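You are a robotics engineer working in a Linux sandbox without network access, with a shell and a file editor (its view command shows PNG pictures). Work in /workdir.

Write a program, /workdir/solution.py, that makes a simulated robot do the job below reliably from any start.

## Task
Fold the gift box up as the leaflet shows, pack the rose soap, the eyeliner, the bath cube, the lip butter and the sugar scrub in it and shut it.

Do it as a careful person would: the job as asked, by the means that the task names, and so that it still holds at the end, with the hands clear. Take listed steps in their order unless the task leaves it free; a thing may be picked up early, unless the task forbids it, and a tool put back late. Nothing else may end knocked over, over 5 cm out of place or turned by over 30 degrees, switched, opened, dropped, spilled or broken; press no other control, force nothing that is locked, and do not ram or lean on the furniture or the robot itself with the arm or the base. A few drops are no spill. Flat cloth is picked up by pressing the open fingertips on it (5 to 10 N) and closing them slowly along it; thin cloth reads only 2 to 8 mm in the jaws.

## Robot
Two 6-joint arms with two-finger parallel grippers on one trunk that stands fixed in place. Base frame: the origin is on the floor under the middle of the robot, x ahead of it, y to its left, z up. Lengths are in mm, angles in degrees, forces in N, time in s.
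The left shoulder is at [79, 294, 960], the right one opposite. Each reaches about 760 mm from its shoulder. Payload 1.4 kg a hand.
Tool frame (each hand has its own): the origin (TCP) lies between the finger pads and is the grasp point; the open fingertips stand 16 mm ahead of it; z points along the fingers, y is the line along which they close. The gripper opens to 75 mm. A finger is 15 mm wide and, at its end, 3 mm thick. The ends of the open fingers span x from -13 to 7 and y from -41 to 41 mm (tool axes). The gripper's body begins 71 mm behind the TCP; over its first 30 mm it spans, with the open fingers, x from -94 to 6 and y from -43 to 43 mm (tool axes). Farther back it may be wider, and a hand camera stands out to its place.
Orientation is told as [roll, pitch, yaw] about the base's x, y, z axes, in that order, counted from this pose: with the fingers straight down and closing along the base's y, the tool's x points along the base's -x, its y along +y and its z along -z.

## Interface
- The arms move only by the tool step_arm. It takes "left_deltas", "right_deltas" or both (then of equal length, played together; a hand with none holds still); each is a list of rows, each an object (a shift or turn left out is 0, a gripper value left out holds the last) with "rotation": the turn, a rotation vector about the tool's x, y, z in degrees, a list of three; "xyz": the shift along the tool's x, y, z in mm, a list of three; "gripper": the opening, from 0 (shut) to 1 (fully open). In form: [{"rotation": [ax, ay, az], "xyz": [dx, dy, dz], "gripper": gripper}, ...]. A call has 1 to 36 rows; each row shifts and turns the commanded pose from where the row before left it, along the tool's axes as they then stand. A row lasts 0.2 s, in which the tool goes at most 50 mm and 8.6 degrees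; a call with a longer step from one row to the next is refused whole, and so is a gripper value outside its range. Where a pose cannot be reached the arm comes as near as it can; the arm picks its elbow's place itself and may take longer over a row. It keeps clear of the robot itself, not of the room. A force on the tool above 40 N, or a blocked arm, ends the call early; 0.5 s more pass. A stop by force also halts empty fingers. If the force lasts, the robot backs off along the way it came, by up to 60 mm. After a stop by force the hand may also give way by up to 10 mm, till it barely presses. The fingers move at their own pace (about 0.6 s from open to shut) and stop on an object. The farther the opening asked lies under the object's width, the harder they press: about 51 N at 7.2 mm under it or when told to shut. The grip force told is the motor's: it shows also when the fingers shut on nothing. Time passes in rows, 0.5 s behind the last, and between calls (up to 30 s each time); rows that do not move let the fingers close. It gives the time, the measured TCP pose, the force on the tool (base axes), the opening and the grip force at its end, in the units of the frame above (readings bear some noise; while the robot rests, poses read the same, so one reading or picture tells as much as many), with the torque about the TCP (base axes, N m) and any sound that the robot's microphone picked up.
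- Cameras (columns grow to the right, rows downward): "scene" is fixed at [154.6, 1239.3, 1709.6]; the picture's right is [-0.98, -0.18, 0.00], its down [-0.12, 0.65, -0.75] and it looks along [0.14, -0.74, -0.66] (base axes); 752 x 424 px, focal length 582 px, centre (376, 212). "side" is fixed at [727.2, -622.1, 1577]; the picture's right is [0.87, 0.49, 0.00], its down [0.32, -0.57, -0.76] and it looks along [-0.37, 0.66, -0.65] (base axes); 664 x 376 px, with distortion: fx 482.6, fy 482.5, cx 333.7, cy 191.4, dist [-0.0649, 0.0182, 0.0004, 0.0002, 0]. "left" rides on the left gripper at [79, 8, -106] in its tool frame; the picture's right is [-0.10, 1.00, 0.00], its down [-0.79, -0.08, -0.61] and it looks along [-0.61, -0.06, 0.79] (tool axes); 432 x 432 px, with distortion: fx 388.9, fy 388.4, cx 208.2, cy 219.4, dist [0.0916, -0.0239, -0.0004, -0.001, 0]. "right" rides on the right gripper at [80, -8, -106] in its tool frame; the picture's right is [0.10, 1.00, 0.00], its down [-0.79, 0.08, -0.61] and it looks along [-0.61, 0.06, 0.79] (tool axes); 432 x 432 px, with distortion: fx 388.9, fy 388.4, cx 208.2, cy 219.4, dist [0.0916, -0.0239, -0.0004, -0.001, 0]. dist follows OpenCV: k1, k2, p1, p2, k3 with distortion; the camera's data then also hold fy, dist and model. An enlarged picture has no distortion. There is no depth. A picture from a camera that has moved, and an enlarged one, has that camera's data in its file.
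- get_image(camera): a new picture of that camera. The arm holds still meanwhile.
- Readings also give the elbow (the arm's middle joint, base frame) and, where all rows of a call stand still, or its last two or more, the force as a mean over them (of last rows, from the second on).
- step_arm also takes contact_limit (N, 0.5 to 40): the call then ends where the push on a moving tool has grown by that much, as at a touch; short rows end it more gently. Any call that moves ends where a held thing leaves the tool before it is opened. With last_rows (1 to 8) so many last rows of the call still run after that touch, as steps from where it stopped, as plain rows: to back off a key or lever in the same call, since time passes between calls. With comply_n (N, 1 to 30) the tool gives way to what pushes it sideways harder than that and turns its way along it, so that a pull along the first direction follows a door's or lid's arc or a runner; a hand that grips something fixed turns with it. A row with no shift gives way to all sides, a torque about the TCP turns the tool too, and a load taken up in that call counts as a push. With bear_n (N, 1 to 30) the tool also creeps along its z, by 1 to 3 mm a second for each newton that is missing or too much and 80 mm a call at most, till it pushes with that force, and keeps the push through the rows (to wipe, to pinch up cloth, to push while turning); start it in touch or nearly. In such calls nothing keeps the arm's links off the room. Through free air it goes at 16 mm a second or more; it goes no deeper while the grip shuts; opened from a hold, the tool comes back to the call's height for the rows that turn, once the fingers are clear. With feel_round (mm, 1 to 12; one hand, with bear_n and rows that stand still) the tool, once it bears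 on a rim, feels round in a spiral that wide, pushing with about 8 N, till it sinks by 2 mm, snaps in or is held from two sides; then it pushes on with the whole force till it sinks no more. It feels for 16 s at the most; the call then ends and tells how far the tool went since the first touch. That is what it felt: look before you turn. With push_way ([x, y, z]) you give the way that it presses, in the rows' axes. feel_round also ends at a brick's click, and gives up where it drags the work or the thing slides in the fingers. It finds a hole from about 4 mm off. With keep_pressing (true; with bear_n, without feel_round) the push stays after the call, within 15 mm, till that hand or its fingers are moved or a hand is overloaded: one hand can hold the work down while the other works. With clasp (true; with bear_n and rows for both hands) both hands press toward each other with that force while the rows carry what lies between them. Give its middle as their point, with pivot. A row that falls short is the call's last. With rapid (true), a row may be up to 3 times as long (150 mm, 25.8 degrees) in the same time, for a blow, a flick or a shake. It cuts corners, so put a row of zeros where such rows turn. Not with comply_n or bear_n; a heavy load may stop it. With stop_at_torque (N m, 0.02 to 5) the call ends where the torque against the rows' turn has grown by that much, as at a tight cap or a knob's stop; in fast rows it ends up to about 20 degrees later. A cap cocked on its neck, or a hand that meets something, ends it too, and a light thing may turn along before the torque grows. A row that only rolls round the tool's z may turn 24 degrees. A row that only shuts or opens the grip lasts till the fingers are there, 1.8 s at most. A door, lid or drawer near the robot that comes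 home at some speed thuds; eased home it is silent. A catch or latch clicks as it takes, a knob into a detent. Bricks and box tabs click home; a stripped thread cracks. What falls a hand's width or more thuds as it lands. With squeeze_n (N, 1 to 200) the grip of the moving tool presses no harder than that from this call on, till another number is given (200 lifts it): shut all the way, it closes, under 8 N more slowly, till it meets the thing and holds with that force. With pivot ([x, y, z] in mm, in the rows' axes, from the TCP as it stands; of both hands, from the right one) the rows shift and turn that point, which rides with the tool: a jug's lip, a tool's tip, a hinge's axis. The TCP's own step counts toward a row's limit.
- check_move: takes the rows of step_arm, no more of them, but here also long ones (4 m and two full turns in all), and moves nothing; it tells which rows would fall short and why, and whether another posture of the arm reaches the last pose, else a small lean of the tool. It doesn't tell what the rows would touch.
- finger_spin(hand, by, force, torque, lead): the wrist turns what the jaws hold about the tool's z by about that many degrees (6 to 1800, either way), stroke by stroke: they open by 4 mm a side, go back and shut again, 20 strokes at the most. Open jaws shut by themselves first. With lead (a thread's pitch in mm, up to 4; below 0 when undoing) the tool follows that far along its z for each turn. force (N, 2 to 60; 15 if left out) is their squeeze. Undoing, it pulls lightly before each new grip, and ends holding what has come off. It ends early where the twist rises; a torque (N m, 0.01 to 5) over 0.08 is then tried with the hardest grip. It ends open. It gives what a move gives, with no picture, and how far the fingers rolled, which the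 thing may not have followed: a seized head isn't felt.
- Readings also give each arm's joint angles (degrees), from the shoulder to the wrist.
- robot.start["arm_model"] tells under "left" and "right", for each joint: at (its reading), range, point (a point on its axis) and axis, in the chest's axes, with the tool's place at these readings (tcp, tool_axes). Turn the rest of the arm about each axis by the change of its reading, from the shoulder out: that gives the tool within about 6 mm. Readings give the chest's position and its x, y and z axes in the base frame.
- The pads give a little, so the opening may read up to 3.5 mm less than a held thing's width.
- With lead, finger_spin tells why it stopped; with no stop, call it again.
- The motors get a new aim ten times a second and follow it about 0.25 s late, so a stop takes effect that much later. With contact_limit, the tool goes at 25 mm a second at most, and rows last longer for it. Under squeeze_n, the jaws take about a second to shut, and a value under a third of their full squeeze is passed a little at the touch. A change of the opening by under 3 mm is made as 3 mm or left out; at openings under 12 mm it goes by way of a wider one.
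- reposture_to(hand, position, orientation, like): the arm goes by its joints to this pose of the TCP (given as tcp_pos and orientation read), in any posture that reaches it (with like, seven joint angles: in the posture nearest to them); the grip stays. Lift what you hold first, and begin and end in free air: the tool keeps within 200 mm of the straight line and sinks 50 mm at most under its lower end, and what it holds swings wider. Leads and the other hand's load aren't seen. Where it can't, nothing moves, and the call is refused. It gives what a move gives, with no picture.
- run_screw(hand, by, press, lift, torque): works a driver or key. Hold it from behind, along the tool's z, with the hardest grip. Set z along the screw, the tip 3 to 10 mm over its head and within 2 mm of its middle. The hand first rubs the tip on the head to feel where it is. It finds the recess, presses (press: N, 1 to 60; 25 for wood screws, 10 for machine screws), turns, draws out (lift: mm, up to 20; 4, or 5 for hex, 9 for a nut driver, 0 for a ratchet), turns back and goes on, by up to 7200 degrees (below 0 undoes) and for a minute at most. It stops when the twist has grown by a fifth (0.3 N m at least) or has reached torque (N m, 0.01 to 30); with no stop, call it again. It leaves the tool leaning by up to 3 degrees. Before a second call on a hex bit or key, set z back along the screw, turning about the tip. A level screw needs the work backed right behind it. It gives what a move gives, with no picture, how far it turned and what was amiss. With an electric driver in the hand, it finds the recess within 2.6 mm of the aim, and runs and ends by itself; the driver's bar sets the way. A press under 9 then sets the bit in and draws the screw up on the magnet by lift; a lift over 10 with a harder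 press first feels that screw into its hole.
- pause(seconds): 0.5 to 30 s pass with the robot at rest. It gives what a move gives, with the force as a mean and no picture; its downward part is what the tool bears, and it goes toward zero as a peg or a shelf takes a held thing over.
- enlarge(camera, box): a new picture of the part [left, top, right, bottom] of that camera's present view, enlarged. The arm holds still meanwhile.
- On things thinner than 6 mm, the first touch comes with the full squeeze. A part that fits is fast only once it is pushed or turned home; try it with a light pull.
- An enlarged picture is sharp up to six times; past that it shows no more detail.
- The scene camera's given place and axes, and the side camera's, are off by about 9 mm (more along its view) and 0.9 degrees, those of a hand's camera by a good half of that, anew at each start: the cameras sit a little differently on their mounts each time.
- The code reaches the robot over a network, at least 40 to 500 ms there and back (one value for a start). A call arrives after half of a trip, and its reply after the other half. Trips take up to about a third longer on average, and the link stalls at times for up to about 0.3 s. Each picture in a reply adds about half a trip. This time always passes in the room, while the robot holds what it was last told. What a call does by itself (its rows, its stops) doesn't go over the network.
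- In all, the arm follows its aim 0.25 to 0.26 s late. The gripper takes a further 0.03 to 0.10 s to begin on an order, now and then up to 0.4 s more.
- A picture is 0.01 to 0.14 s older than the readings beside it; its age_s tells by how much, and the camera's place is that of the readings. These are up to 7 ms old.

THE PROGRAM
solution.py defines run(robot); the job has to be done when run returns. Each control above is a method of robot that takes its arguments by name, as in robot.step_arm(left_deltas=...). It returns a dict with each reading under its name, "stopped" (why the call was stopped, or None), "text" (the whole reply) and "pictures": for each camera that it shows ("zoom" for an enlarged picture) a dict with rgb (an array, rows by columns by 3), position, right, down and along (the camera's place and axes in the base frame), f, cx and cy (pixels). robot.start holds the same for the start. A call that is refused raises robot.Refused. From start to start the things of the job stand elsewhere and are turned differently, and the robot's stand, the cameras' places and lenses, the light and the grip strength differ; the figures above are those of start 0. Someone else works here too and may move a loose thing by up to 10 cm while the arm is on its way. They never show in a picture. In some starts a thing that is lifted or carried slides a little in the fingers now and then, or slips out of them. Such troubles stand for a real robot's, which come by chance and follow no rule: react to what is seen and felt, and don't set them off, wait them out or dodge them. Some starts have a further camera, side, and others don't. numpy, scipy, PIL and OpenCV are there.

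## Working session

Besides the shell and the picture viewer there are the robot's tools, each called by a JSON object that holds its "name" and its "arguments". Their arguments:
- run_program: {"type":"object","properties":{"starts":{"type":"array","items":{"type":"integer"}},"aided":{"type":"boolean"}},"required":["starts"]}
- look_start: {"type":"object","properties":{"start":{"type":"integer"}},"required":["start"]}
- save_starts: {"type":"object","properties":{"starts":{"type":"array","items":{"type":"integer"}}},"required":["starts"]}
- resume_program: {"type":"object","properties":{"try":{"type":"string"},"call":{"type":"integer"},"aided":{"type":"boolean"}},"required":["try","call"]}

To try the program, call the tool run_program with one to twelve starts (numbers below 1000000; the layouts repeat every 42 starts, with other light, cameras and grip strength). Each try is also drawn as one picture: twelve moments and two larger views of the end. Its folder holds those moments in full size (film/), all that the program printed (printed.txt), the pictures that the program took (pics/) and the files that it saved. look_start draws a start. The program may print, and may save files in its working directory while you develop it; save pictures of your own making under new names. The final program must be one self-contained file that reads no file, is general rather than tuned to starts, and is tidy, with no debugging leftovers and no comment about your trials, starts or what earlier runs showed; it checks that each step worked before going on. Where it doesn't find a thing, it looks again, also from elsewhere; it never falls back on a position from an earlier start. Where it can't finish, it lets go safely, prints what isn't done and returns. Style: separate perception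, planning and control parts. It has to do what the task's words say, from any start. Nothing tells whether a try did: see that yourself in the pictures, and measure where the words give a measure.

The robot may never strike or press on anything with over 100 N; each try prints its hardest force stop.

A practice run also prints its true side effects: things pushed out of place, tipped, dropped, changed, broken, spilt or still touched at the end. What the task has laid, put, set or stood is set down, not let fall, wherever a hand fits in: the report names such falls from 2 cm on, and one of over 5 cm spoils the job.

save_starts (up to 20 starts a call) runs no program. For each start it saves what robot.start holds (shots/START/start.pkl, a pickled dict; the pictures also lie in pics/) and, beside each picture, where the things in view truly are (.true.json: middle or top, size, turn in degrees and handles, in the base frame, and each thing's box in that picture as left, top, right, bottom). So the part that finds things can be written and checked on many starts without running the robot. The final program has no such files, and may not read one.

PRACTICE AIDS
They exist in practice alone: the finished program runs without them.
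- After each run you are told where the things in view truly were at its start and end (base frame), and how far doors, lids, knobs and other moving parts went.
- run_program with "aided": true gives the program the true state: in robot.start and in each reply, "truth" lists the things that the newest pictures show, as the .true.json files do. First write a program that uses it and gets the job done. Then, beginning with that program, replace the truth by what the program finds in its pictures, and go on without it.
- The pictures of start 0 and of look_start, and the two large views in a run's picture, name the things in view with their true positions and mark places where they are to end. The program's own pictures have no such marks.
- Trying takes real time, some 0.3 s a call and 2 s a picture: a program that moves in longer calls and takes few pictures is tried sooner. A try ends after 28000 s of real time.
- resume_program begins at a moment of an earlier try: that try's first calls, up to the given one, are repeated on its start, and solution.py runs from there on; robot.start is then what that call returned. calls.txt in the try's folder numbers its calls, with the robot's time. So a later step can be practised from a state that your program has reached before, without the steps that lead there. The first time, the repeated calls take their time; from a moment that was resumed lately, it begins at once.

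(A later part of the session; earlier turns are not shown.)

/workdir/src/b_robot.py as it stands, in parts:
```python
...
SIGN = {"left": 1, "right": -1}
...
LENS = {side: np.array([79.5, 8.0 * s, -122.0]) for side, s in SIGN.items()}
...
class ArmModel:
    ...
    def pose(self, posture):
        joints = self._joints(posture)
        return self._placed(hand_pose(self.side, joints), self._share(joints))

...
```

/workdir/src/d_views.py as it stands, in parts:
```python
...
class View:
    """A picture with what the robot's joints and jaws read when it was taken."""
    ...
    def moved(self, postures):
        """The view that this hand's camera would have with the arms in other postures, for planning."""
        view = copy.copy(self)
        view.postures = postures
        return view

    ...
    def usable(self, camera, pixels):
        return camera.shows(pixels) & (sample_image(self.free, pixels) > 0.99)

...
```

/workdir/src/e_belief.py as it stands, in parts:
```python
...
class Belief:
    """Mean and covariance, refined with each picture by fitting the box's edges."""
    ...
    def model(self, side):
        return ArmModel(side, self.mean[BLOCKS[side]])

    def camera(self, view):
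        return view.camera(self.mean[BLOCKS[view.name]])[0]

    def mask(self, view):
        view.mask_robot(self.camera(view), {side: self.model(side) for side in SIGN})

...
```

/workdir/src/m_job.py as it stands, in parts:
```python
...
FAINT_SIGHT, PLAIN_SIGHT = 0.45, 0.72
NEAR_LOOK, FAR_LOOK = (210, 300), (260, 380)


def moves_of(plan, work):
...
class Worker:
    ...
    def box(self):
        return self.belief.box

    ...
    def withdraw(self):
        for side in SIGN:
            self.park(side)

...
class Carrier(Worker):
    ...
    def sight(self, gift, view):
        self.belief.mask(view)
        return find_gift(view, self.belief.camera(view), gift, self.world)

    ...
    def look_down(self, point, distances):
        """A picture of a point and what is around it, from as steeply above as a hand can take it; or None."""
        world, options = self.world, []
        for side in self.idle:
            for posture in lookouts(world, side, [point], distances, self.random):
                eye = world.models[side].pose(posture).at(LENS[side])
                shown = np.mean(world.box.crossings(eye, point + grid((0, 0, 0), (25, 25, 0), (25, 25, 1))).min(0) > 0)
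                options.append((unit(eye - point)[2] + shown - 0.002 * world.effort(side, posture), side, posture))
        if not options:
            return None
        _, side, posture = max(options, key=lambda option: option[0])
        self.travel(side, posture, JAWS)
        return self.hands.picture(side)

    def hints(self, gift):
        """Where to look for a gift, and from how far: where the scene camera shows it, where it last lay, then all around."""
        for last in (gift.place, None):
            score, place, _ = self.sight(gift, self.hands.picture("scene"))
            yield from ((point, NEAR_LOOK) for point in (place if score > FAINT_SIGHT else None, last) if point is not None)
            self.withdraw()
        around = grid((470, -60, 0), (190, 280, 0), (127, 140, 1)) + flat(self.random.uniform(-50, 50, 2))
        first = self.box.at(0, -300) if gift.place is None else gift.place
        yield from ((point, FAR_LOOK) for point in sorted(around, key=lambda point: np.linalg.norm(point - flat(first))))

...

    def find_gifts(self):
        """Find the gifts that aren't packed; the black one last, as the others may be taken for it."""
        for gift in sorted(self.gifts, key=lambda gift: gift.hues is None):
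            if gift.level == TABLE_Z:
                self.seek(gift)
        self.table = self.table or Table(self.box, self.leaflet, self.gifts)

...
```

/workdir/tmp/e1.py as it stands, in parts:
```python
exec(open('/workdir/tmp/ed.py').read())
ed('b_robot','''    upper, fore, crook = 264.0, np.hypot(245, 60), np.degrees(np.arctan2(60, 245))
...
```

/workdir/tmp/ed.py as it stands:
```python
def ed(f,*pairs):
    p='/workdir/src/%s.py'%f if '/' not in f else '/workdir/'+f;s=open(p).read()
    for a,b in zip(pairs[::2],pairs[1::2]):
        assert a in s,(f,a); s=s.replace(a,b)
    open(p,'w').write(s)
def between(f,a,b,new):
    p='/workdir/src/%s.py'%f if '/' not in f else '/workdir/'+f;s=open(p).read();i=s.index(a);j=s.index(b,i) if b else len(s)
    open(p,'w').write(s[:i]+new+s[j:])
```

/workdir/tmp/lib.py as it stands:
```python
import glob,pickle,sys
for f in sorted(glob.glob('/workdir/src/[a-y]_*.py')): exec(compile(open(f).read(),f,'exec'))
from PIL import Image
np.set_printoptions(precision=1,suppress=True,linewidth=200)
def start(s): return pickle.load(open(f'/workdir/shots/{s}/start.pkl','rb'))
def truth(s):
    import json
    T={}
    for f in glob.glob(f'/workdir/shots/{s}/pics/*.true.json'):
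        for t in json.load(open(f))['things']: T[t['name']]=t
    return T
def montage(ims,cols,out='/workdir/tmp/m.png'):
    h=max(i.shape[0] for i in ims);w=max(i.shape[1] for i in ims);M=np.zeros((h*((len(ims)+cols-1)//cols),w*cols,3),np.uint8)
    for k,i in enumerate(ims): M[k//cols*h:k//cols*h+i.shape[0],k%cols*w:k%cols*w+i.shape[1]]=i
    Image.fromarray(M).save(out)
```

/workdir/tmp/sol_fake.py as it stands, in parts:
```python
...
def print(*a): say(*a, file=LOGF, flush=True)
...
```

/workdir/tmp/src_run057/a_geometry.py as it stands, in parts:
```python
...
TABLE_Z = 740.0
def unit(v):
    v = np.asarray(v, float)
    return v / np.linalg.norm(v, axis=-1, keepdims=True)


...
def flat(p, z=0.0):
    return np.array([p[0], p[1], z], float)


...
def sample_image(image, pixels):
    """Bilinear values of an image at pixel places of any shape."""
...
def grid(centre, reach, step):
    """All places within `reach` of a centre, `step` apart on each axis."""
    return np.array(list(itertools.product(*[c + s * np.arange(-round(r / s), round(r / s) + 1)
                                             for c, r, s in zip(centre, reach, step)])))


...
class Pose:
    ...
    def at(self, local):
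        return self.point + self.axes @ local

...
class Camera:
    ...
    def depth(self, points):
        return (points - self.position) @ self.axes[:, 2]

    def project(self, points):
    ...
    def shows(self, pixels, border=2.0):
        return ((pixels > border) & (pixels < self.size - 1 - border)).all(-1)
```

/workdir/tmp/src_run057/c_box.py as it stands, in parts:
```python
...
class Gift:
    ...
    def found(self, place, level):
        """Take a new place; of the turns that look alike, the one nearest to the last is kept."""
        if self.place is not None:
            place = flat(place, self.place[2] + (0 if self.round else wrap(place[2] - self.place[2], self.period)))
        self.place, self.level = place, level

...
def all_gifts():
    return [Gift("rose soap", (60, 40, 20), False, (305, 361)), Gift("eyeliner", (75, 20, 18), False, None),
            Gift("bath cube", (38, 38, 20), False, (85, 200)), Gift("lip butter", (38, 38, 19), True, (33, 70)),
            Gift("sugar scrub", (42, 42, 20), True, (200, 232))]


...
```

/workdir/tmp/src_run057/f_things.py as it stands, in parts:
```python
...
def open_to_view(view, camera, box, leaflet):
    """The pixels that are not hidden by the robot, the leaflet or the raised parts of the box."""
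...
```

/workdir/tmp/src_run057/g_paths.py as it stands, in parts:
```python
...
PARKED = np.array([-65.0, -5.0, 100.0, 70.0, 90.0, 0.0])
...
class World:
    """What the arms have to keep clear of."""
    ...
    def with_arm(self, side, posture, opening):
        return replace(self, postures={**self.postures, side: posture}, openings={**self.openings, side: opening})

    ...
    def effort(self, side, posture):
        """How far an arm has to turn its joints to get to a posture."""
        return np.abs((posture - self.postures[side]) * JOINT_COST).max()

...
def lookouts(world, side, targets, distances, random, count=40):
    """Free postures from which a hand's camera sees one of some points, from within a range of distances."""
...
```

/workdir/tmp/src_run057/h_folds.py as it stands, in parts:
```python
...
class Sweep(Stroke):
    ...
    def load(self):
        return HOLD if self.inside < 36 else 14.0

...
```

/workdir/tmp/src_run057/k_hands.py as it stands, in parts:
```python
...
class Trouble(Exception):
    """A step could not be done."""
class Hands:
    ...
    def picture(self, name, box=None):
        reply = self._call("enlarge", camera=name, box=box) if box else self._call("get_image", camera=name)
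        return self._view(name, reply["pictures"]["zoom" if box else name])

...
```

```bash
cd /workdir && cat src/g_paths.py | sed -n 1,176p
```

```text
# ======================================================================================
# Planning: free space
# ======================================================================================

NO_FORCE = np.zeros(3)
JOINT_COST = np.array([1.0, 1.0, 0.9, 0.6, 0.5, 0.3])
PARKED = np.array([-65.0, -5.0, 100.0, 70.0, 90.0, 0.0])


@dataclass(frozen=True, eq=False)
class Step:
    """A point on a hand's way: its true pose, its opening, and the force that a point of it presses with."""
    pose: Pose
    opening: float
    force: np.ndarray = field(default_factory=NO_FORCE.copy)
    contact: np.ndarray = field(default_factory=NO_FORCE.copy)

    def shifted(self, shift):
        return replace(self, pose=self.pose.shifted(shift))

    def pressing(self, force):
        return replace(self, force=force)

    def toward(self, other, share):
        return Step(self.pose.toward(other.pose, share), *[(1 - share) * getattr(self, name) + share * getattr(other, name)
                                                           for name in ("opening", "force", "contact")])

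    def line(self, other, count):
        return [self.toward(other, (i + 1) / count) for i in range(count)]


@dataclass(frozen=True, eq=False)
class Plan:
    """Moves, one after the other or side by side, and what they cost; none if the work can't be done."""
    cost: float = np.inf
    moves: tuple = ()


def finger_lead(axes, toward, depth):
    """How far the shut fingers, at a depth behind their end, stand ahead of that end in a direction."""
    way = toward @ axes
    return depth * (0.84 * max(-way[0], 0) + 0.16 * abs(way[1]) - way[2])


def fingertip_at(point, axes, toward, force=0.0):
    """The step at which the shut fingers, pushing toward a direction, touch a point."""
    contact = np.clip(30 * toward @ axes, [-7, -2.5, 0], [7, 2.5, 0])
    return Step(Pose.placing(contact, point, axes), 0.0, force * toward, contact)


def between_arms(centres, others):
    """Distance of spheres' centres to the spheres of the other arm, beyond a margin."""
    return (spatial.distance.cdist(centres.reshape(-1, 3), others) - RADII).min(1).reshape(centres.shape[:-1]) - 22


@dataclass(frozen=True, eq=False)
class World:
    """What the arms have to keep clear of."""
    box: Box
    leaflet: np.ndarray
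    gifts: list
    models: dict
    postures: dict
    openings: dict
    doubts: dict
    table: Table = None

    def with_arm(self, side, posture, opening):
        return replace(self, postures={**self.postures, side: posture}, openings={**self.openings, side: opening})

    def alone(self, side):
        return self.with_arm(OTHER[side], None, 0)

    def without(self, *gifts):
        return replace(self, gifts=[gift for gift in self.gifts if gift not in gifts])

    def beyond_things(self, point):
        return min(self.box.distances(point[None]).min(), beyond_leaflet(point, self.leaflet) - 20,
                   *[gift.distance(point) for gift in self.gifts])

    def rooms(self, side, postures, opening, work=None):
        """The room between an arm and each panel or other thing, beyond the margins: things x postures.

        `work` names the panels that the fingers of a working hand may touch; they may touch the table, too.
        """
        postures, free = np.atleast_2d(postures), work is None
        centres = self.models[side].spheres(postures, opening)
        radii = RADII + self.doubts[side]
        panels = np.full((len(NAMES), *centres.shape[:2]), 100.0)
        low = centres[..., 2] - radii < self.box.corners()[:, 2].max() + 60
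        touched = np.outer(np.isin(NAMES, work or ()), np.broadcast_to(FINGERS, low.shape)[low])
        panels[:, low] = np.where(touched, 100, self.box.distances(centres[low]))
        room = [*panels - (10 if free else 2), centres[..., 2] - TABLE_Z - (28 if free else np.where(FINGERS, -np.inf, 5)),
                beyond_leaflet(centres, self.leaflet) - 20, np.where(UPPER_ARM, np.inf, beyond_trunk(centres) - 5)]
        room += [gift.distance(centres) - (10 if free else 3) for gift in self.gifts]
        if self.postures[OTHER[side]] is not None:
            other = self.models[OTHER[side]].spheres(self.postures[OTHER[side]], self.openings[OTHER[side]])
            room.append(between_arms(centres, other))
        own = np.linalg.norm(centres[:, HAND, None] - centres[:, None, UPPER_ARM], axis=-1) - RADII[HAND, None] - RADII[UPPER_ARM]
        return np.vstack([(room - radii).min(2), own.min((1, 2)) - 15, 2 * (joint_room(postures) - 3)])

    def clearance(self, side, postures, opening, work=None):
        return self.rooms(side, postures, opening, work).min(0)

    def room(self, side, steps, work=None):
        """The least room on a hand's way; negative if it can't be gone, or if it bears down where the table may end."""
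        model, openings, postures = self.models[side], [step.opening for step in steps], []
        for step in steps:
            postures.append(model.posture(step.pose))
            if joint_room(postures[-1]) < 3:
                return 2 * (joint_room(postures[-1]) - 3)
        aims = np.array([posture + model.give(posture, step.force, step.contact) for posture, step in zip(postures, steps)])
        trunk = beyond_trunk(arm_spheres(side, aims, openings)[:, ~UPPER_ARM]) - RADII[~UPPER_ARM]
        return min(self.clearance(side, postures, openings, work).min(), trunk.min() - 10, 2 * joint_room(aims).min() - 2,
                   *[32 - self.table.beyond(step.pose.at(step.contact)) for step in steps if step.force[2] < -8])

    def spheres(self, side, steps):
        model = self.models[side]
        return model.spheres(np.array([model.posture(step.pose) for step in steps]), [step.opening for step in steps])

    def effort(self, side, posture):
        """How far an arm has to turn its joints to get to a posture."""
        return np.abs((posture - self.postures[side]) * JOINT_COST).max()

    def posture(self, side, step):
        return self.models[side].posture(step.pose)

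    def stiffness(self, side, step):
        return self.models[side].stiffness(self.posture(side, step))

    def route(self, side, goal, opening):
        """Postures that lead an arm to a goal through free space, or None. Near its ends it may be as close to a thing as they are."""
        start, random = self.postures[side], np.random.default_rng(0)
        ends = np.array([start, goal])
        tight = np.minimum(self.rooms(side, ends, opening) - 1, 0)[:, None]

        def free_part(a, b):
            way = np.linspace(a, b, int(np.abs((b - a) * JOINT_COST).max() / 2) + 2)[1:]
            allowed = np.minimum((tight + 0.5 * np.abs((way[:, None] - ends) * JOINT_COST).max(-1)).min(2), 0)
            blocked = np.flatnonzero((self.rooms(side, way, opening) < allowed).any(0))
            return (way[max(blocked[0] - 2, 0)] if blocked[0] > 1 else None, False) if len(blocked) else (b, True)

        def extend(tree, target):
            branch = min(tree, key=lambda path: np.linalg.norm((path[-1] - target) * JOINT_COST))
            end, whole = free_part(branch[-1], target)
            if end is not None:
                tree.append(branch + [end])
            return end is not None, whole

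        trees = [[start]], [[goal]]
        path = [start, goal] if free_part(start, goal)[1] else None
        for attempt in range(400):
            if path:
                break
            grown, met = trees[attempt % 2], trees[1 - attempt % 2]
            target = grown[0][0] + random.normal([0, -12, -6, 8, 0, 0], 6 + attempt / 6)
            if extend(grown, np.clip(target, JOINT_LOW + 4, JOINT_HIGH - 4))[0] and extend(met, grown[-1][-1])[1]:
                path = trees[0][-1] + trees[1][-1][-2::-1]
        while path and (skips := [i for i in range(1, len(path) - 1) if free_part(path[i - 1], path[i + 1])[1]]):
            del path[skips[0]]
        return path and path[1:]


def lookouts(world, side, targets, distances, random, count=40):
    """Free postures from which a hand's camera sees one of some points, from within a range of distances."""
    postures = []
    for _ in range(15 * count):
        axes = turn([*random.uniform(-45, 45, 2), 0]) @ hand_axes(heading(random.uniform(0, 360)))
        sight = axes @ LENS_ALONG[side]
        if sight[2] < -0.55:
            eye = targets[random.integers(len(targets))] - sight * random.uniform(*distances)
            postures.append(world.models[side].posture(Pose.placing(LENS[side], eye, axes)))
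    postures = np.array(postures)[joint_room(np.array(postures)) > 8]
    return postures[world.clearance(side, postures, JAWS) > 8][:count] if len(postures) else postures
```

```bash
cd /workdir && cat > tmp/t104.py <<'E'
exec(open('/workdir/tmp/lib.py').read())
ims=[]
for run,a,b,sc in (('057_start60',26,65,29),('057_start69',26,61,29),('057_start72',45,80,48)):
    D=pickle.load(open(f'/workdir/runs/{run}/dev.pkl','rb'))
    cells=np.stack(np.meshgrid(np.arange(100,900,2.0),np.arange(-550,550,2.0),[TABLE_Z+12]),-1)[:,:,0];cnt=0
    for v in D['views']:
        if a<=v['call']<=b and v.get('gift'):
            im=cv2.imdecode(v['png'],1).copy();V=View(v['name'],dict(v['meta'],rgb=im),v['postures'],v['openings']);B=Belief();B.mean=v['mean'];B.mask(V);cam=B.camera(V)
            px=cam.project(cells);s=cam.shows(px)*(cam.depth(cells)>40)*sample_image(open_to_view(V,cam,B.box,v['leaflet']),px)
            if v['name']=='scene': S=s;sim=(im*(0.55+0.45*V.free[...,None])).astype(np.uint8)
            else: cnt=cnt+s
            T=v['truth']
    T=D['views'][-1]['truth'] if 0 else next(v['truth'] for v in D['views'] if v['call']>200)
    m=np.dstack([S*120,np.clip(cnt*60,0,255),np.clip(cnt*60,0,255)]).astype(np.uint8).copy()
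    for g in all_gifts():
        if g.name in T: c=T[g.name]['centre'];cv2.circle(m,(int((c[0]-100)/2),int((c[1]+550)/2)),10,(255,255,0),2)
    ims.append(np.hstack([cv2.resize(m,(308,424)),cv2.resize(sim,(752,424))]))
montage(ims,1)
E
python3 tmp/t104.py
```

```text
(no output)
```

View /workdir/tmp/m.png

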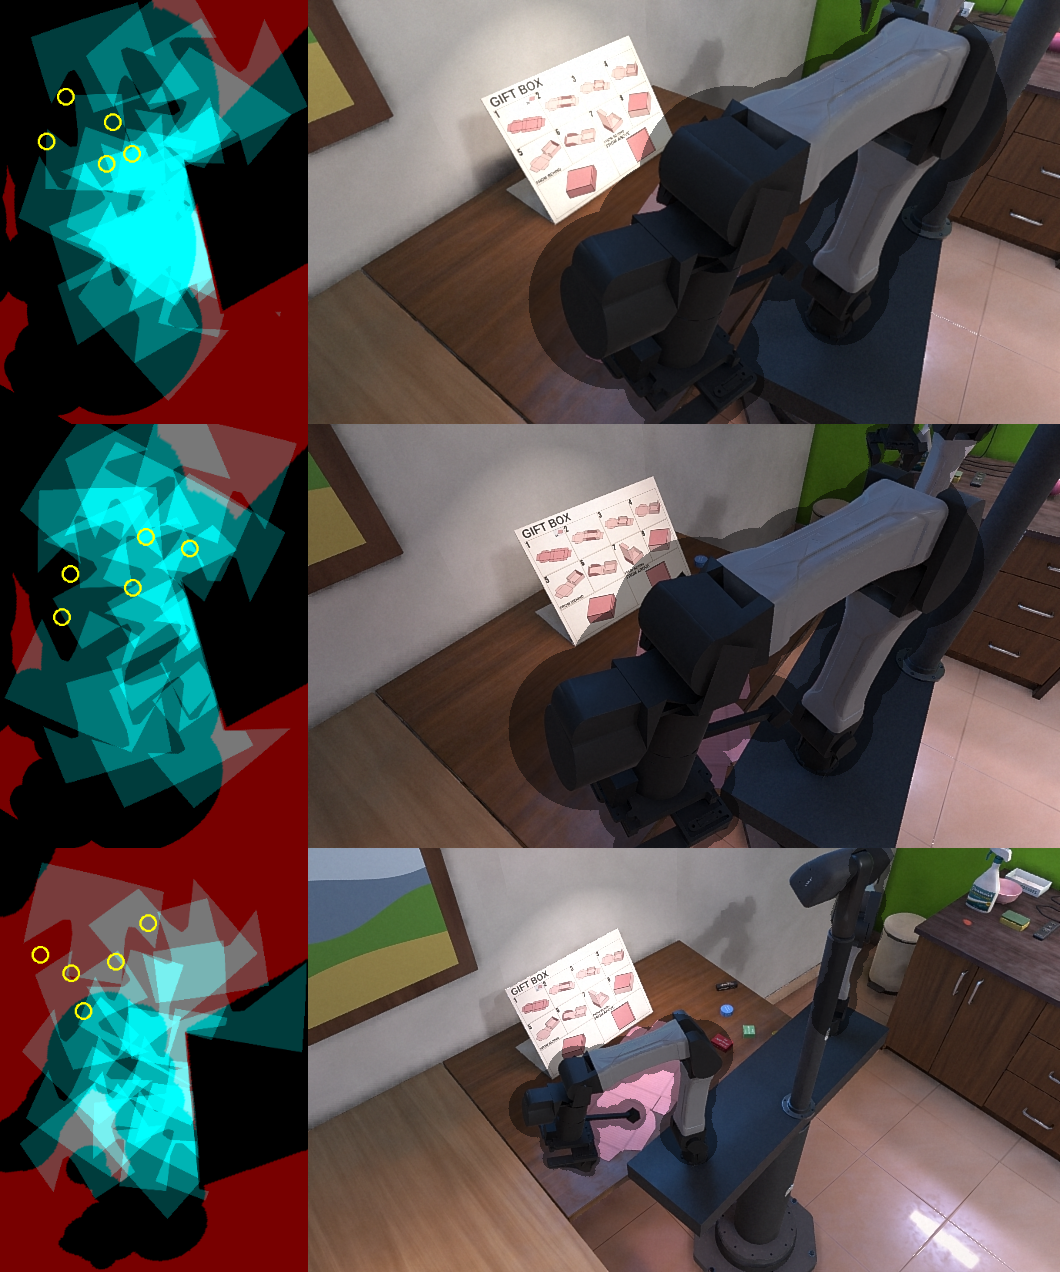

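```bash
cd /workdir && cat > tmp/t105.py <<'E'
exec(open('/workdir/tmp/lib.py').read())
import json,glob
P=[]
cells=grid((420,0,TABLE_Z+20),(200,360,0),(20,20,1))
for s in range(42):
    T={}
    for f in glob.glob(f'/workdir/shots/{s}/pics/*.true.json'):
        j=json.load(open(f));j=j if isinstance(j,list) else j.get('things',j)
        for t in j: T[t['name']]=t
    P+=[T[g.name]['centre'][:2] for g in all_gifts() if g.name in T]
    st=pickle.load(open(f'/workdir/shots/{s}/start.pkl','rb'));B=Belief();o=[]
    for park in ([-65,-5,100,70,90,0],[-100,-5,100,70,90,0],[-65,-40,125,85,90,0],[-30,-30,110,70,90,0],[-90,20,120,20,90,0]):
        v=View('scene',st['pictures']['scene'],dict(left=np.array(park,float),right=PARKED),dict(left=75,right=75));B.mask(v);o.append(v.usable(v.told,v.told.project(cells)).mean())
    print(s,v.told.position.astype(int),np.round(o,1),end=' | ' if s%2==0 else '\n')
P=np.array(P);print(np.sort(P[:,0])[:12],np.sort(P[:,0])[-8:],np.sort(P[:,1])[:8],np.sort(P[:,1])[-8:])
E
python3 tmp/t105.py; grep -n "JOINT_LOW\b.*=\|def beyond_trunk" -A3 src/b_robot.py
```

```text
0 [ 154 1239 1709] [0.8 1.  1.  0.8 1. ] | 1 [-106 1143 1621] [0.3 0.9 0.7 0.6 0.8]
2 [ 457 -634 1394] [0.9 0.9 0.9 0.9 0.9] | 3 [  81  711 1400] [0.  1.  0.7 0.4 1. ]
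4 [  13  712 1461] [0.1 0.9 0.5 0.4 0.8] | 5 [ 235  701 1602] [1.  1.  1.  0.7 1. ]
6 [ 229  693 1478] [1.  1.  1.  0.6 1. ] | 7 [ 116  831 1398] [0.2 1.  0.9 0.6 1. ]
8 [ 242 -567 1620] [1. 1. 1. 1. 1.] | 9 [ 330  541 1600] [1. 1. 1. 1. 1.]
10 [ 335 1006 1386] [1. 1. 1. 1. 1.] | 11 [ -18  825 1385] [0.3 0.8 0.5 0.6 0.7]
12 [ 682  774 1695] [1. 1. 1. 1. 1.] | 13 [ 145 1074 1375] [0.7 1.  1.  0.9 1. ]
14 [ 283 1173 1578] [1.  1.  1.  0.9 1. ] | 15 [  39  786 1506] [0.1 1.  0.7 0.4 0.9]
16 [ 357  633 1636] [1. 1. 1. 1. 1.] | 17 [ 399  830 1419] [1. 1. 1. 1. 1.]
18 [ 199  821 1370] [0.6 1.  1.  0.7 1. ] | 19 [ 584  729 1373] [1. 1. 1. 1. 1.]
20 [  -77 -1356  1690] [0.4 0.4 0.4 0.4 0.4] | 21 [  23  854 1318] [0.2 1.  0.8 0.8 0.9]
22 [  62  792 1657] [0.7 1.  0.9 0.4 1. ] | 23 [ 187 -468 1727] [0.9 0.9 0.9 0.9 0.9]
24 [ -10  746 1342] [0.4 0.7 0.4 0.6 0.6] | 25 [  97  806 1497] [0.3 1.  0.9 0.4 1. ]
26 [ -13  866 1320] [0.2 0.9 0.7 0.8 0.7] | 27 [ 223  740 1462] [0.9 1.  1.  0.6 1. ]
28 [ 257 1072 1637] [1.  1.  1.  0.8 1. ] | 29 [ 235  779 1696] [1.  1.  1.  0.8 1. ]
30 [  -3  775 1353] [0.3 0.8 0.5 0.6 0.7] | 31 [ 715  593 1618] [1. 1. 1. 1. 1.]
32 [ 403  663 1696] [1. 1. 1. 1. 1.] | 33 [ 119  953 1361] [0.4 1.  1.  0.8 1. ]
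34 [ 200  770 1520] [0.9 1.  1.  0.6 1. ] | 35 [-148  961 1780] [0.3 0.8 0.6 0.4 0.8]
36 [ 565  940 1346] [1. 1. 1. 1. 1.] | 37 [  11  766 1463] [0.1 1.  0.6 0.5 0.8]
38 [ 399 1161 1588] [1. 1. 1. 1. 1.] | 39 [ -78  790 1403] [0.4 0.3 0.4 0.6 0.4]
40 [ 141  718 1396] [0.2 1.  0.9 0.4 1. ] | 41 [   3 1287 1965] [0.7 1.  0.9 0.6 1. ]
[204. 204. 206. 217. 218. 220. 229. 233. 236. 242. 243. 253.] [653. 656. 664. 666. 686. 696. 697. 699.] [-355. -352. -310. -309. -308. -303. -301. -300.] [58. 64. 66. 76. 77. 80. 81. 92.]
13:JOINT_LOW = np.array([-148.0, -88.0, 22.0, -88.0, 2.0, -118.0])
14-JOINT_HIGH = np.array([173.0, 118.0, 175.0, 88.0, 178.0, 118.0])
15-JOINT_POINTS = np.array([[60, 0, -40.9], [80, 0, 0], [80, 0, 264], [325, 0, 324], [399, 0, 363.5], [434.3, 0, 324]])
16-JOINT_AXES = {side: np.array([[0, 0, -s], Y, Y, Y, [0, 0, s], [-s, 0, 0]], float) for side, s in SIGN.items()}
--
185:def beyond_trunk(points):
186-    """Distance to the plate that carries the arms and to the mast on it."""
187-    plate = beyond_box(points, np.array([-45.0, -450, 850]), np.array([165.0, 450, 893]))
188-    return np.minimum(plate, np.hypot(points[..., 0] + 50, points[..., 1]) - 45)
```

```bash
cd /workdir && python3 - <<'E'
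exec(open('tmp/ed.py').read())
ed('m_job',"grid((470, -60, 0), (190, 280, 0), (127, 140, 1)) + flat(self.random.uniform(-50, 50, 2))","grid((450, -60, 0), (230, 280, 0), (115, 140, 1)) + flat(self.random.uniform(-1, 1, 2) * (25, 60))")
E
cat > tmp/t106.py <<'E'
exec(open('/workdir/tmp/lib.py').read())
D=pickle.load(open('/workdir/runs/057_start60/dev.pkl','rb'));v=[v for v in D['views'] if v['call']==33][0]
B=Belief();B.mean=v['mean'];V=View(v['name'],dict(v['meta'],rgb=cv2.imdecode(v['png'],1)),v['postures'],v['openings'])
rnd=np.random.default_rng(0);ims=[]
cells=np.stack(np.meshgrid(np.arange(100,900,2.0),np.arange(-550,550,2.0),[TABLE_Z+12]),-1)[:,:,0]
for rep in range(3):
    W=World(B.box,v['leaflet'],[],{s:B.model(s) for s in SIGN},dict(left=PARKED,right=PARKED),dict(left=75,right=75),dict(left=0,right=0));cnt=0;none=[]
    for p in grid((450, -60, 0), (230, 280, 0), (115, 140, 1)) + flat(rnd.uniform(-1, 1, 2) * (25, 60)):
        point=flat(p,TABLE_Z+22);O=[]
        for side in ['right']:
            for posture in lookouts(W,side,[point],FAR_LOOK,rnd):
                eye=W.models[side].pose(posture).at(LENS[side]);O.append((unit(eye-point)[2]-0.002*W.effort(side,posture),side,posture))
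        if not O: none.append(p[:2].astype(int).tolist());continue
        _,side,q=max(O,key=lambda o:o[0]);W=W.with_arm(side,q,75);U=V.moved(W.postures);B.mask(U);cam=B.camera(U);px=cam.project(cells)
        s=cam.shows(px)*(cam.depth(cells)>40)*sample_image(open_to_view(U,cam,B.box,v['leaflet']),px);cnt=cnt+ndimage.minimum_filter(s,25)
    print(none);m=np.dstack([np.clip(cnt*80,0,255)]*3).astype(np.uint8).copy();cv2.rectangle(m,(50,int((-360+550)/2)),(300,int((95+550)/2)),(255,0,0));ims.append(m)
montage(ims,3)
E
python3 tmp/t106.py
```

```text
[[686, 192]]
[[675, 251]]
[[696, 201]]
```

View /workdir/tmp/m.png

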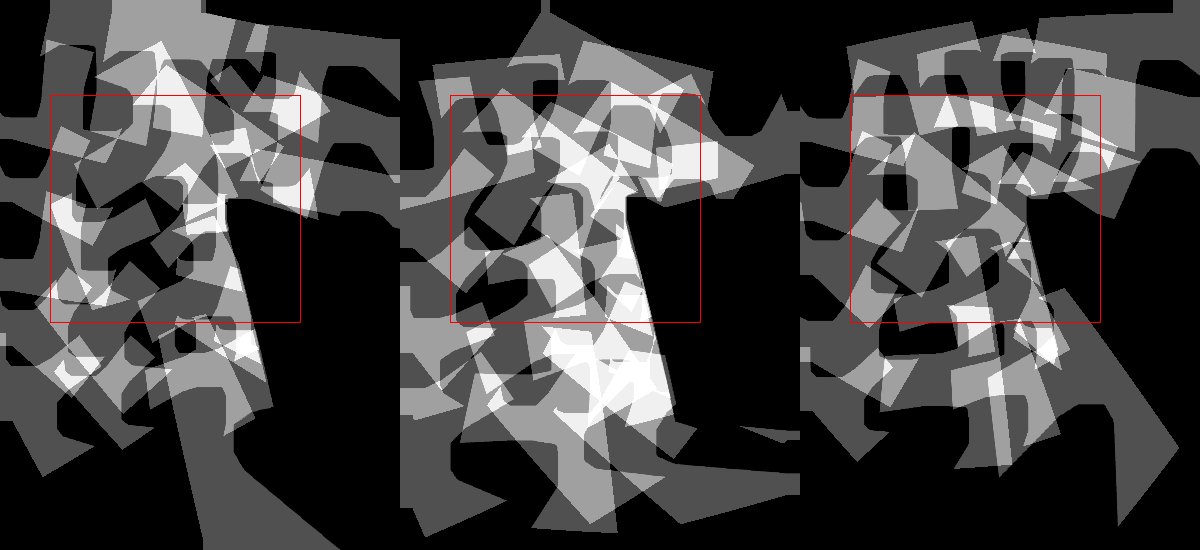

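```bash
cd /workdir && python3 - <<'E'
exec(open('tmp/ed.py').read())
between('m_job','    def hints(self, gift):','    def find_gifts(self):','''    def hints(self, gift, views):
        """Where to look for a gift, and from how far.

        That is where the scene camera shows it, where it last lay, and then wherever the views so far don't show the table.
        """
        for last in (gift.place, None):
            score, place, _ = self.sight(gift, self.hands.picture("scene"))
            yield from ((point, NEAR_LOOK) for point in (place if score > FAINT_SIGHT else None, last) if point is not None)
            self.withdraw()
        first = self.box.at(0, -300) if gift.place is None else gift.middle
        for step in (125, 50):
            around = grid((450, -60, TABLE_Z + 10), (250, 300, 0), (step, 1.2 * step, 1)) + flat(self.random.uniform(-20, 20, 2))
            for point in sorted(around, key=lambda point: np.linalg.norm(point - first)):
                if not any(view.usable(camera, camera.project(point + PATCH)).all() for view, camera in views):
                    yield point, FAR_LOOK

    def seek(self, gift):
        """Find a gift with a hand's camera. What shows off the point looked at is looked at once more, from another side."""
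        views = []
        for point, first in self.hints(gift, views):
            for distances in (first, NEAR_LOOK):
                view = self.look_down(flat(point, TABLE_Z + 22), distances)
                if view is None:
                    break
                views.append((view, self.belief.camera(view)))
                score, place, level = self.sight(gift, view)
                if score < FAINT_SIGHT:
                    break
                if score > PLAIN_SIGHT and np.linalg.norm((place - point)[:2]) < 30:
                    return gift.found(place, level)
                point = place
        raise Trouble(f"the {gift.name} can't be found")

''')
ed('m_job',"NEAR_LOOK, FAR_LOOK = (210, 300), (260, 380)\n","NEAR_LOOK, FAR_LOOK = (210, 300), (260, 380)\nPATCH = grid((0, 0, 0), (25, 25, 0), (25, 25, 1))\n",
"point + grid((0, 0, 0), (25, 25, 0), (25, 25, 1)))","point + PATCH)")
E
cat tmp/fake.py | head -120; cat tmp/all42.sh tmp/sum42.py
```

```text
# dry run with a perfect fake robot (no pictures of use)
import sys,runpy,pickle,numpy as np,os,json,glob
os.chdir('/workdir/tmp')
G=runpy.run_path(os.environ.get('SOL','/workdir/solution.py'));G=G['Hands'].__init__.__globals__
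s=int(sys.argv[1]);st=pickle.load(open(f'/workdir/shots/{s}/start.pkl','rb'))
T={}
for f in glob.glob(f'/workdir/shots/{s}/pics/*.true.json'):
    for t in json.load(open(f))['things']: T[t['name']]=t
st['truth']=list(T.values())
class R:
    Refused=RuntimeError
    def __init__(s):
        s.start=st;s.r={k:v for k,v in st.items() if k not in('pictures','truth')};s.r['stopped']=None;s.r['text']=''
        if G.get('RESUME'): s.r.update(pickle.loads(G['RESUME'][1])['reading']);s.start=dict(s.r)
        s.p={h:G['hand_pose'](h,np.delete(np.array(s.r[h+'_joint angles']),2)).backed(16) for h in('left','right')}
    def step_arm(s,**k):
        for h in s.p:
            rows=k.get(h+'_deltas',[]);assert len(rows)<=36
            for r in rows:
                p=s.p[h];s.p[h]=G['Pose'](p.at(np.array(r['xyz'])),p.axes@G['turn'](r.get('rotation',[0,0,0])))
                if 'gripper' in r: s.r[h+'_width']=max(75*r['gripper'],R.floor)
                q=G['solve_joints'](h,s.p[h].backed(-16));s.r[h+'_joint angles']=list(np.insert(q,2,0))
                if G['joint_room'](q)<0: print('LIMIT',q)
        s.r['time']+=.2*max(len(k.get(h+'_deltas',[])) for h in s.p)+.7;return dict(s.r)
    def get_image(s,camera): return dict(s.r,pictures={camera:st['pictures'][camera]})
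    def enlarge(s,camera,box): return dict(s.r,pictures={'zoom':st['pictures'][camera]})
    def pause(s,seconds): return dict(s.r)
def _look(job,name,reach=0):
    B=job.belief;n=G['BOX_VALUES'];B.covariance[:n]=0;B.covariance[:,:n]=0;B.loosen(np.arange(n),np.ones(n)*.5);return .9
G['Worker'].look=_look;G['RESCUE']=False;G['fresh']=lambda:{}
def _sight(job,g,view):
    if g.place is not None: return 1,g.place,g.level
    t=T[g.name];return 1,np.array([*t['centre'][:2],t['yaw']])+np.r_[(job.box.place-G['tplace']())[:2],0],740.
G['Carrier'].sight=_sight
_r=G['Carrier'].reach_for
def _rf(job,*a):
    p=_r(job,*a);R.floor=p[0].width;return p
G['Carrier'].reach_for=_rf;R.floor=0
G['hook'](G['Carrier'],'carry',after=lambda*a:setattr(R,'floor',0))
G['hook'](G['Folder'],'begin',before=lambda job,m:setattr(R,'floor',8.5 if m.work==G['FRONT_WALL'] else 0))
G['hook'](G['Folder'],'lock',before=lambda*a:setattr(R,'floor',0))
def _ck(h,*a): h.clicks+=1
G['hook'](G['Hands'],'grip',after=_ck)
if len(sys.argv)>2: G['Worker'].look_well=lambda job,*a:_look(job,0)
G['LOGF']=open('/workdir/tmp/log%d.txt'%s,'w')
G['dump']=lambda:pickle.dump(dict(marks=G['DEV']['marks']),open('/workdir/tmp/dev%d.pkl'%s,'wb'))
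G['run'](R())
cd /workdir; for s in "$@"; do echo $s; done | OMP_NUM_THREADS=1 xargs -P2 -I{} python3 tmp/fake.py {} q >/dev/null 2>&1
import re,sys
for s in map(int,sys.argv[1:]):
    o=[]
    for l in open(f'/workdir/tmp/log{s}.txt'):
        if l.startswith('SLIDE'): o.append(('P' if 'side' in l else 'F')+','.join('%d'%float(x) for x in re.findall(r'\[([^]]*)\]',l)[1].split()))
        elif l.startswith('CARRY'): o.append('c' if ' right ' in l else 'L')
        elif l.startswith('MARK') and 'find' not in l: o.append('|')
        elif l.startswith(('TROUBLE','Traceb')): o.append('!'+l.strip()[-32:]);break
        elif l.startswith('END'): o.append(l.split()[1])
    print(s,' '.join(o).replace('c c','cc').replace('c c','cc'))
```

```bash
cd /workdir && python3 - <<'E'
exec(open('tmp/ed.py').read())
between('m_job','    def hints(self, gift, views):','    def find_gifts(self):','''    def hints(self, gift, unseen):
        """Where to look for a gift, and from how far: where the scene camera shows it, where it last lay, then all around."""
        for last in (gift.place, None):
            score, place, _ = self.sight(gift, self.hands.picture("scene"))
            yield from ((point, NEAR_LOOK) for point in (place if score > FAINT_SIGHT else None, last) if point is not None)
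            self.withdraw()
        while unseen:
            yield unseen.pop(0), FAR_LOOK

    def seek(self, gift):
        """Find a gift with a hand's camera. What shows off the point looked at is looked at once more, from another side."""
        unseen = search_points(self.box.at(0, -300) if gift.place is None else gift.middle, self.random)
        for point, first in self.hints(gift, unseen):
            for distances in (first, NEAR_LOOK):
                view = self.look_down(flat(point, TABLE_Z + 22), distances)
                if view is None:
                    break
                camera, (score, place, level) = self.belief.camera(view), self.sight(gift, view)
                unseen[:] = [spot for spot in unseen if not view.usable(camera, camera.project(spot + PATCH)).all()]
                if score < FAINT_SIGHT:
                    break
                if score > PLAIN_SIGHT and np.linalg.norm((place - point)[:2]) < 30:
                    return gift.found(place, level)
                point = place
        raise Trouble(f"the {gift.name} can't be found")

''')
s=open('src/g_paths.py').read()+'''

def search_points(first, random):
    """Points all over the table within the arms' reach, the nearest first: a coarse net of them, then a fine one."""
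    nets = [grid((450, -60, TABLE_Z + 10), (250, 300, 0), (step, 1.2 * step, 1)) + flat(random.uniform(-20, 20, 2)) for step in (125, 50)]
    return [point for net in nets for point in sorted(net, key=lambda point: np.linalg.norm(point - first))]
'''
open('src/g_paths.py','w').write(s)
E
python3 dev2/mk.py all.py && time bash tmp/all42.sh 32 24 && python3 tmp/sum42.py 32 24; grep -h "Traceback" -A12 tmp/log32.txt | tail -5
```

```text
32 !aceback (most recent call last):
24 !aceback (most recent call last):
    task()
    ~~~~^^
  File "/workdir/solution.py", line 3007, in g
    r = f(job, *a, **k)
  File "/workdir/solution.py", line 2519, in find_box
real	0m1.110s
user	0m1.685s
sys	0m0.462s
```

```bash
cd /workdir && sed -i 's/look_well=lambda job,\*a:/look_well=lambda job,*a,**k:/' tmp/fake.py && time bash tmp/all42.sh 32 24 && python3 tmp/sum42.py 32 24; grep -h "Traceback" -A22 tmp/log32.txt | tail -5; grep -h PLAN tmp/log32.txt tmp/log24.txt | grep " | " | cut -c1-160
```

```text
32 | | c P395,135,0 | P415,90,0 | P375,90,10 | L cccc | | t828
24 | | P395,135,0 | P395,90,0 | P375,90,10 | cccc L c | | t820
PLAN 112 1s r at [   0 -120    3] z [ 0.  0. -1.] x [-1.   0.1  0. ] c0 | l at [-108  120   10] z [ 0.3 -0.2 -0.9] x [ 0.3 -0.9  0.3] c4
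PLAN 127 1s r at [   0 -120    3] z [ 0.  0. -1.] x [-1.   0.1  0. ] c0 | l at [120 124  11] z [ 0.1  0.2 -1. ] x [-0.6 -0.7 -0.2] c19
PLAN 141 1s l at [  0 170   3] z [ 0.  0. -1.] x [-0.4  0.9  0. ] c3 | r at [ 122 -119    9] z [ 0.1  0.2 -1. ] x [-0.9 -0.5 -0.2] c20
PLAN 155 1s l at [  0 124   3] z [ 0.  0. -1.] x [-1.   0.1  0. ] c0 | r at [-128 -115   10] z [-0.3  0.1 -0.9] x [ 0.8 -0.5 -0.4] c29
PLAN 208 32s l at [-51  48   4] z [-0.3  0.  -1. ] x [-1.   0.   0.3] c9 | r at [ -43 -205   11] z [ 0.5  0.6 -0.6] x [-0.9  0.4 -0.4] c8
PLAN 367 81s r at [  0 -44   3] z [ 0.  0. -1.] x [-1.   0.2  0. ] c0 | l at [  0 312  19] z [-0.  -0.5 -0.9] x [-1. -0.  0.] c0
PLAN 382 1s r at [  0 -44   3] z [ 0.  0. -1.] x [-1.   0.2  0. ] c0 | l at [  0 268  32] z [-0.  -0.9 -0.5] x [-1.  0.  0.] c0
PLAN 468 1s r at [  0 -80  35] z [-0.   0.7 -0.7] x [-1. -0.  0.] c0 | l at [  0 237 107] z [ 0.  -0.6 -0.8] x [-1.  0. -0.] c5
PLAN 112 1s r at [   0 -120    3] z [ 0.  0. -1.] x [-1.   0.2  0. ] c0 | l at [-107  121   10] z [ 0.3 -0.  -1. ] x [ 0.3 -0.9  0.1] c3
PLAN 127 1s r at [   0 -120    3] z [ 0.  0. -1.] x [-1.   0.2  0. ] c0 | l at [116 126  10] z [-0.   0.2 -1. ] x [-0.7 -0.7 -0.1] c14
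PLAN 141 1s l at [  0 170   3] z [ 0.  0. -1.] x [-0.7  0.7  0. ] c3 | r at [ 116 -126    8] z [-0.1 -0.  -1. ] x [-0.6  0.8  0.1] c5
PLAN 155 1s l at [  0 170   3] z [ 0.  0. -1.] x [-0.7  0.7  0. ] c3 | r at [-128 -116   10] z [-0.3  0.1 -0.9] x [ 0.8 -0.5 -0.4] c29
PLAN 194 30s l at [-51  48   4] z [-0.3  0.  -1. ] x [-1.   0.   0.3] c9 | r at [ -43 -205   11] z [ 0.5  0.6 -0.6] x [-0.9  0.4 -0.4] c7
PLAN 353 80s r at [  0 -44   3] z [ 0.  0. -1.] x [-1.   0.2  0. ] c0 | l at [  0 312  18] z [-0.  -0.5 -0.9] x [-1. -0.  0.] c0
PLAN 368 1s r at [  0 -44   3] z [ 0.  0. -1.] x [-1.   0.2  0. ] c0 | l at [  0 268  32] z [-0.  -0.9 -0.5] x [-1.  0.  0.] c0
PLAN 468 1s r at [  0 -80  35] z [-0.   0.7 -0.7] x [-1. -0.  0.] c0 | l at [  0 237 107] z [ 0.  -0.6 -0.8] x [-1.  0. -0.] c5
real	2m8.695s
user	4m11.145s
sys	0m0.634s
```

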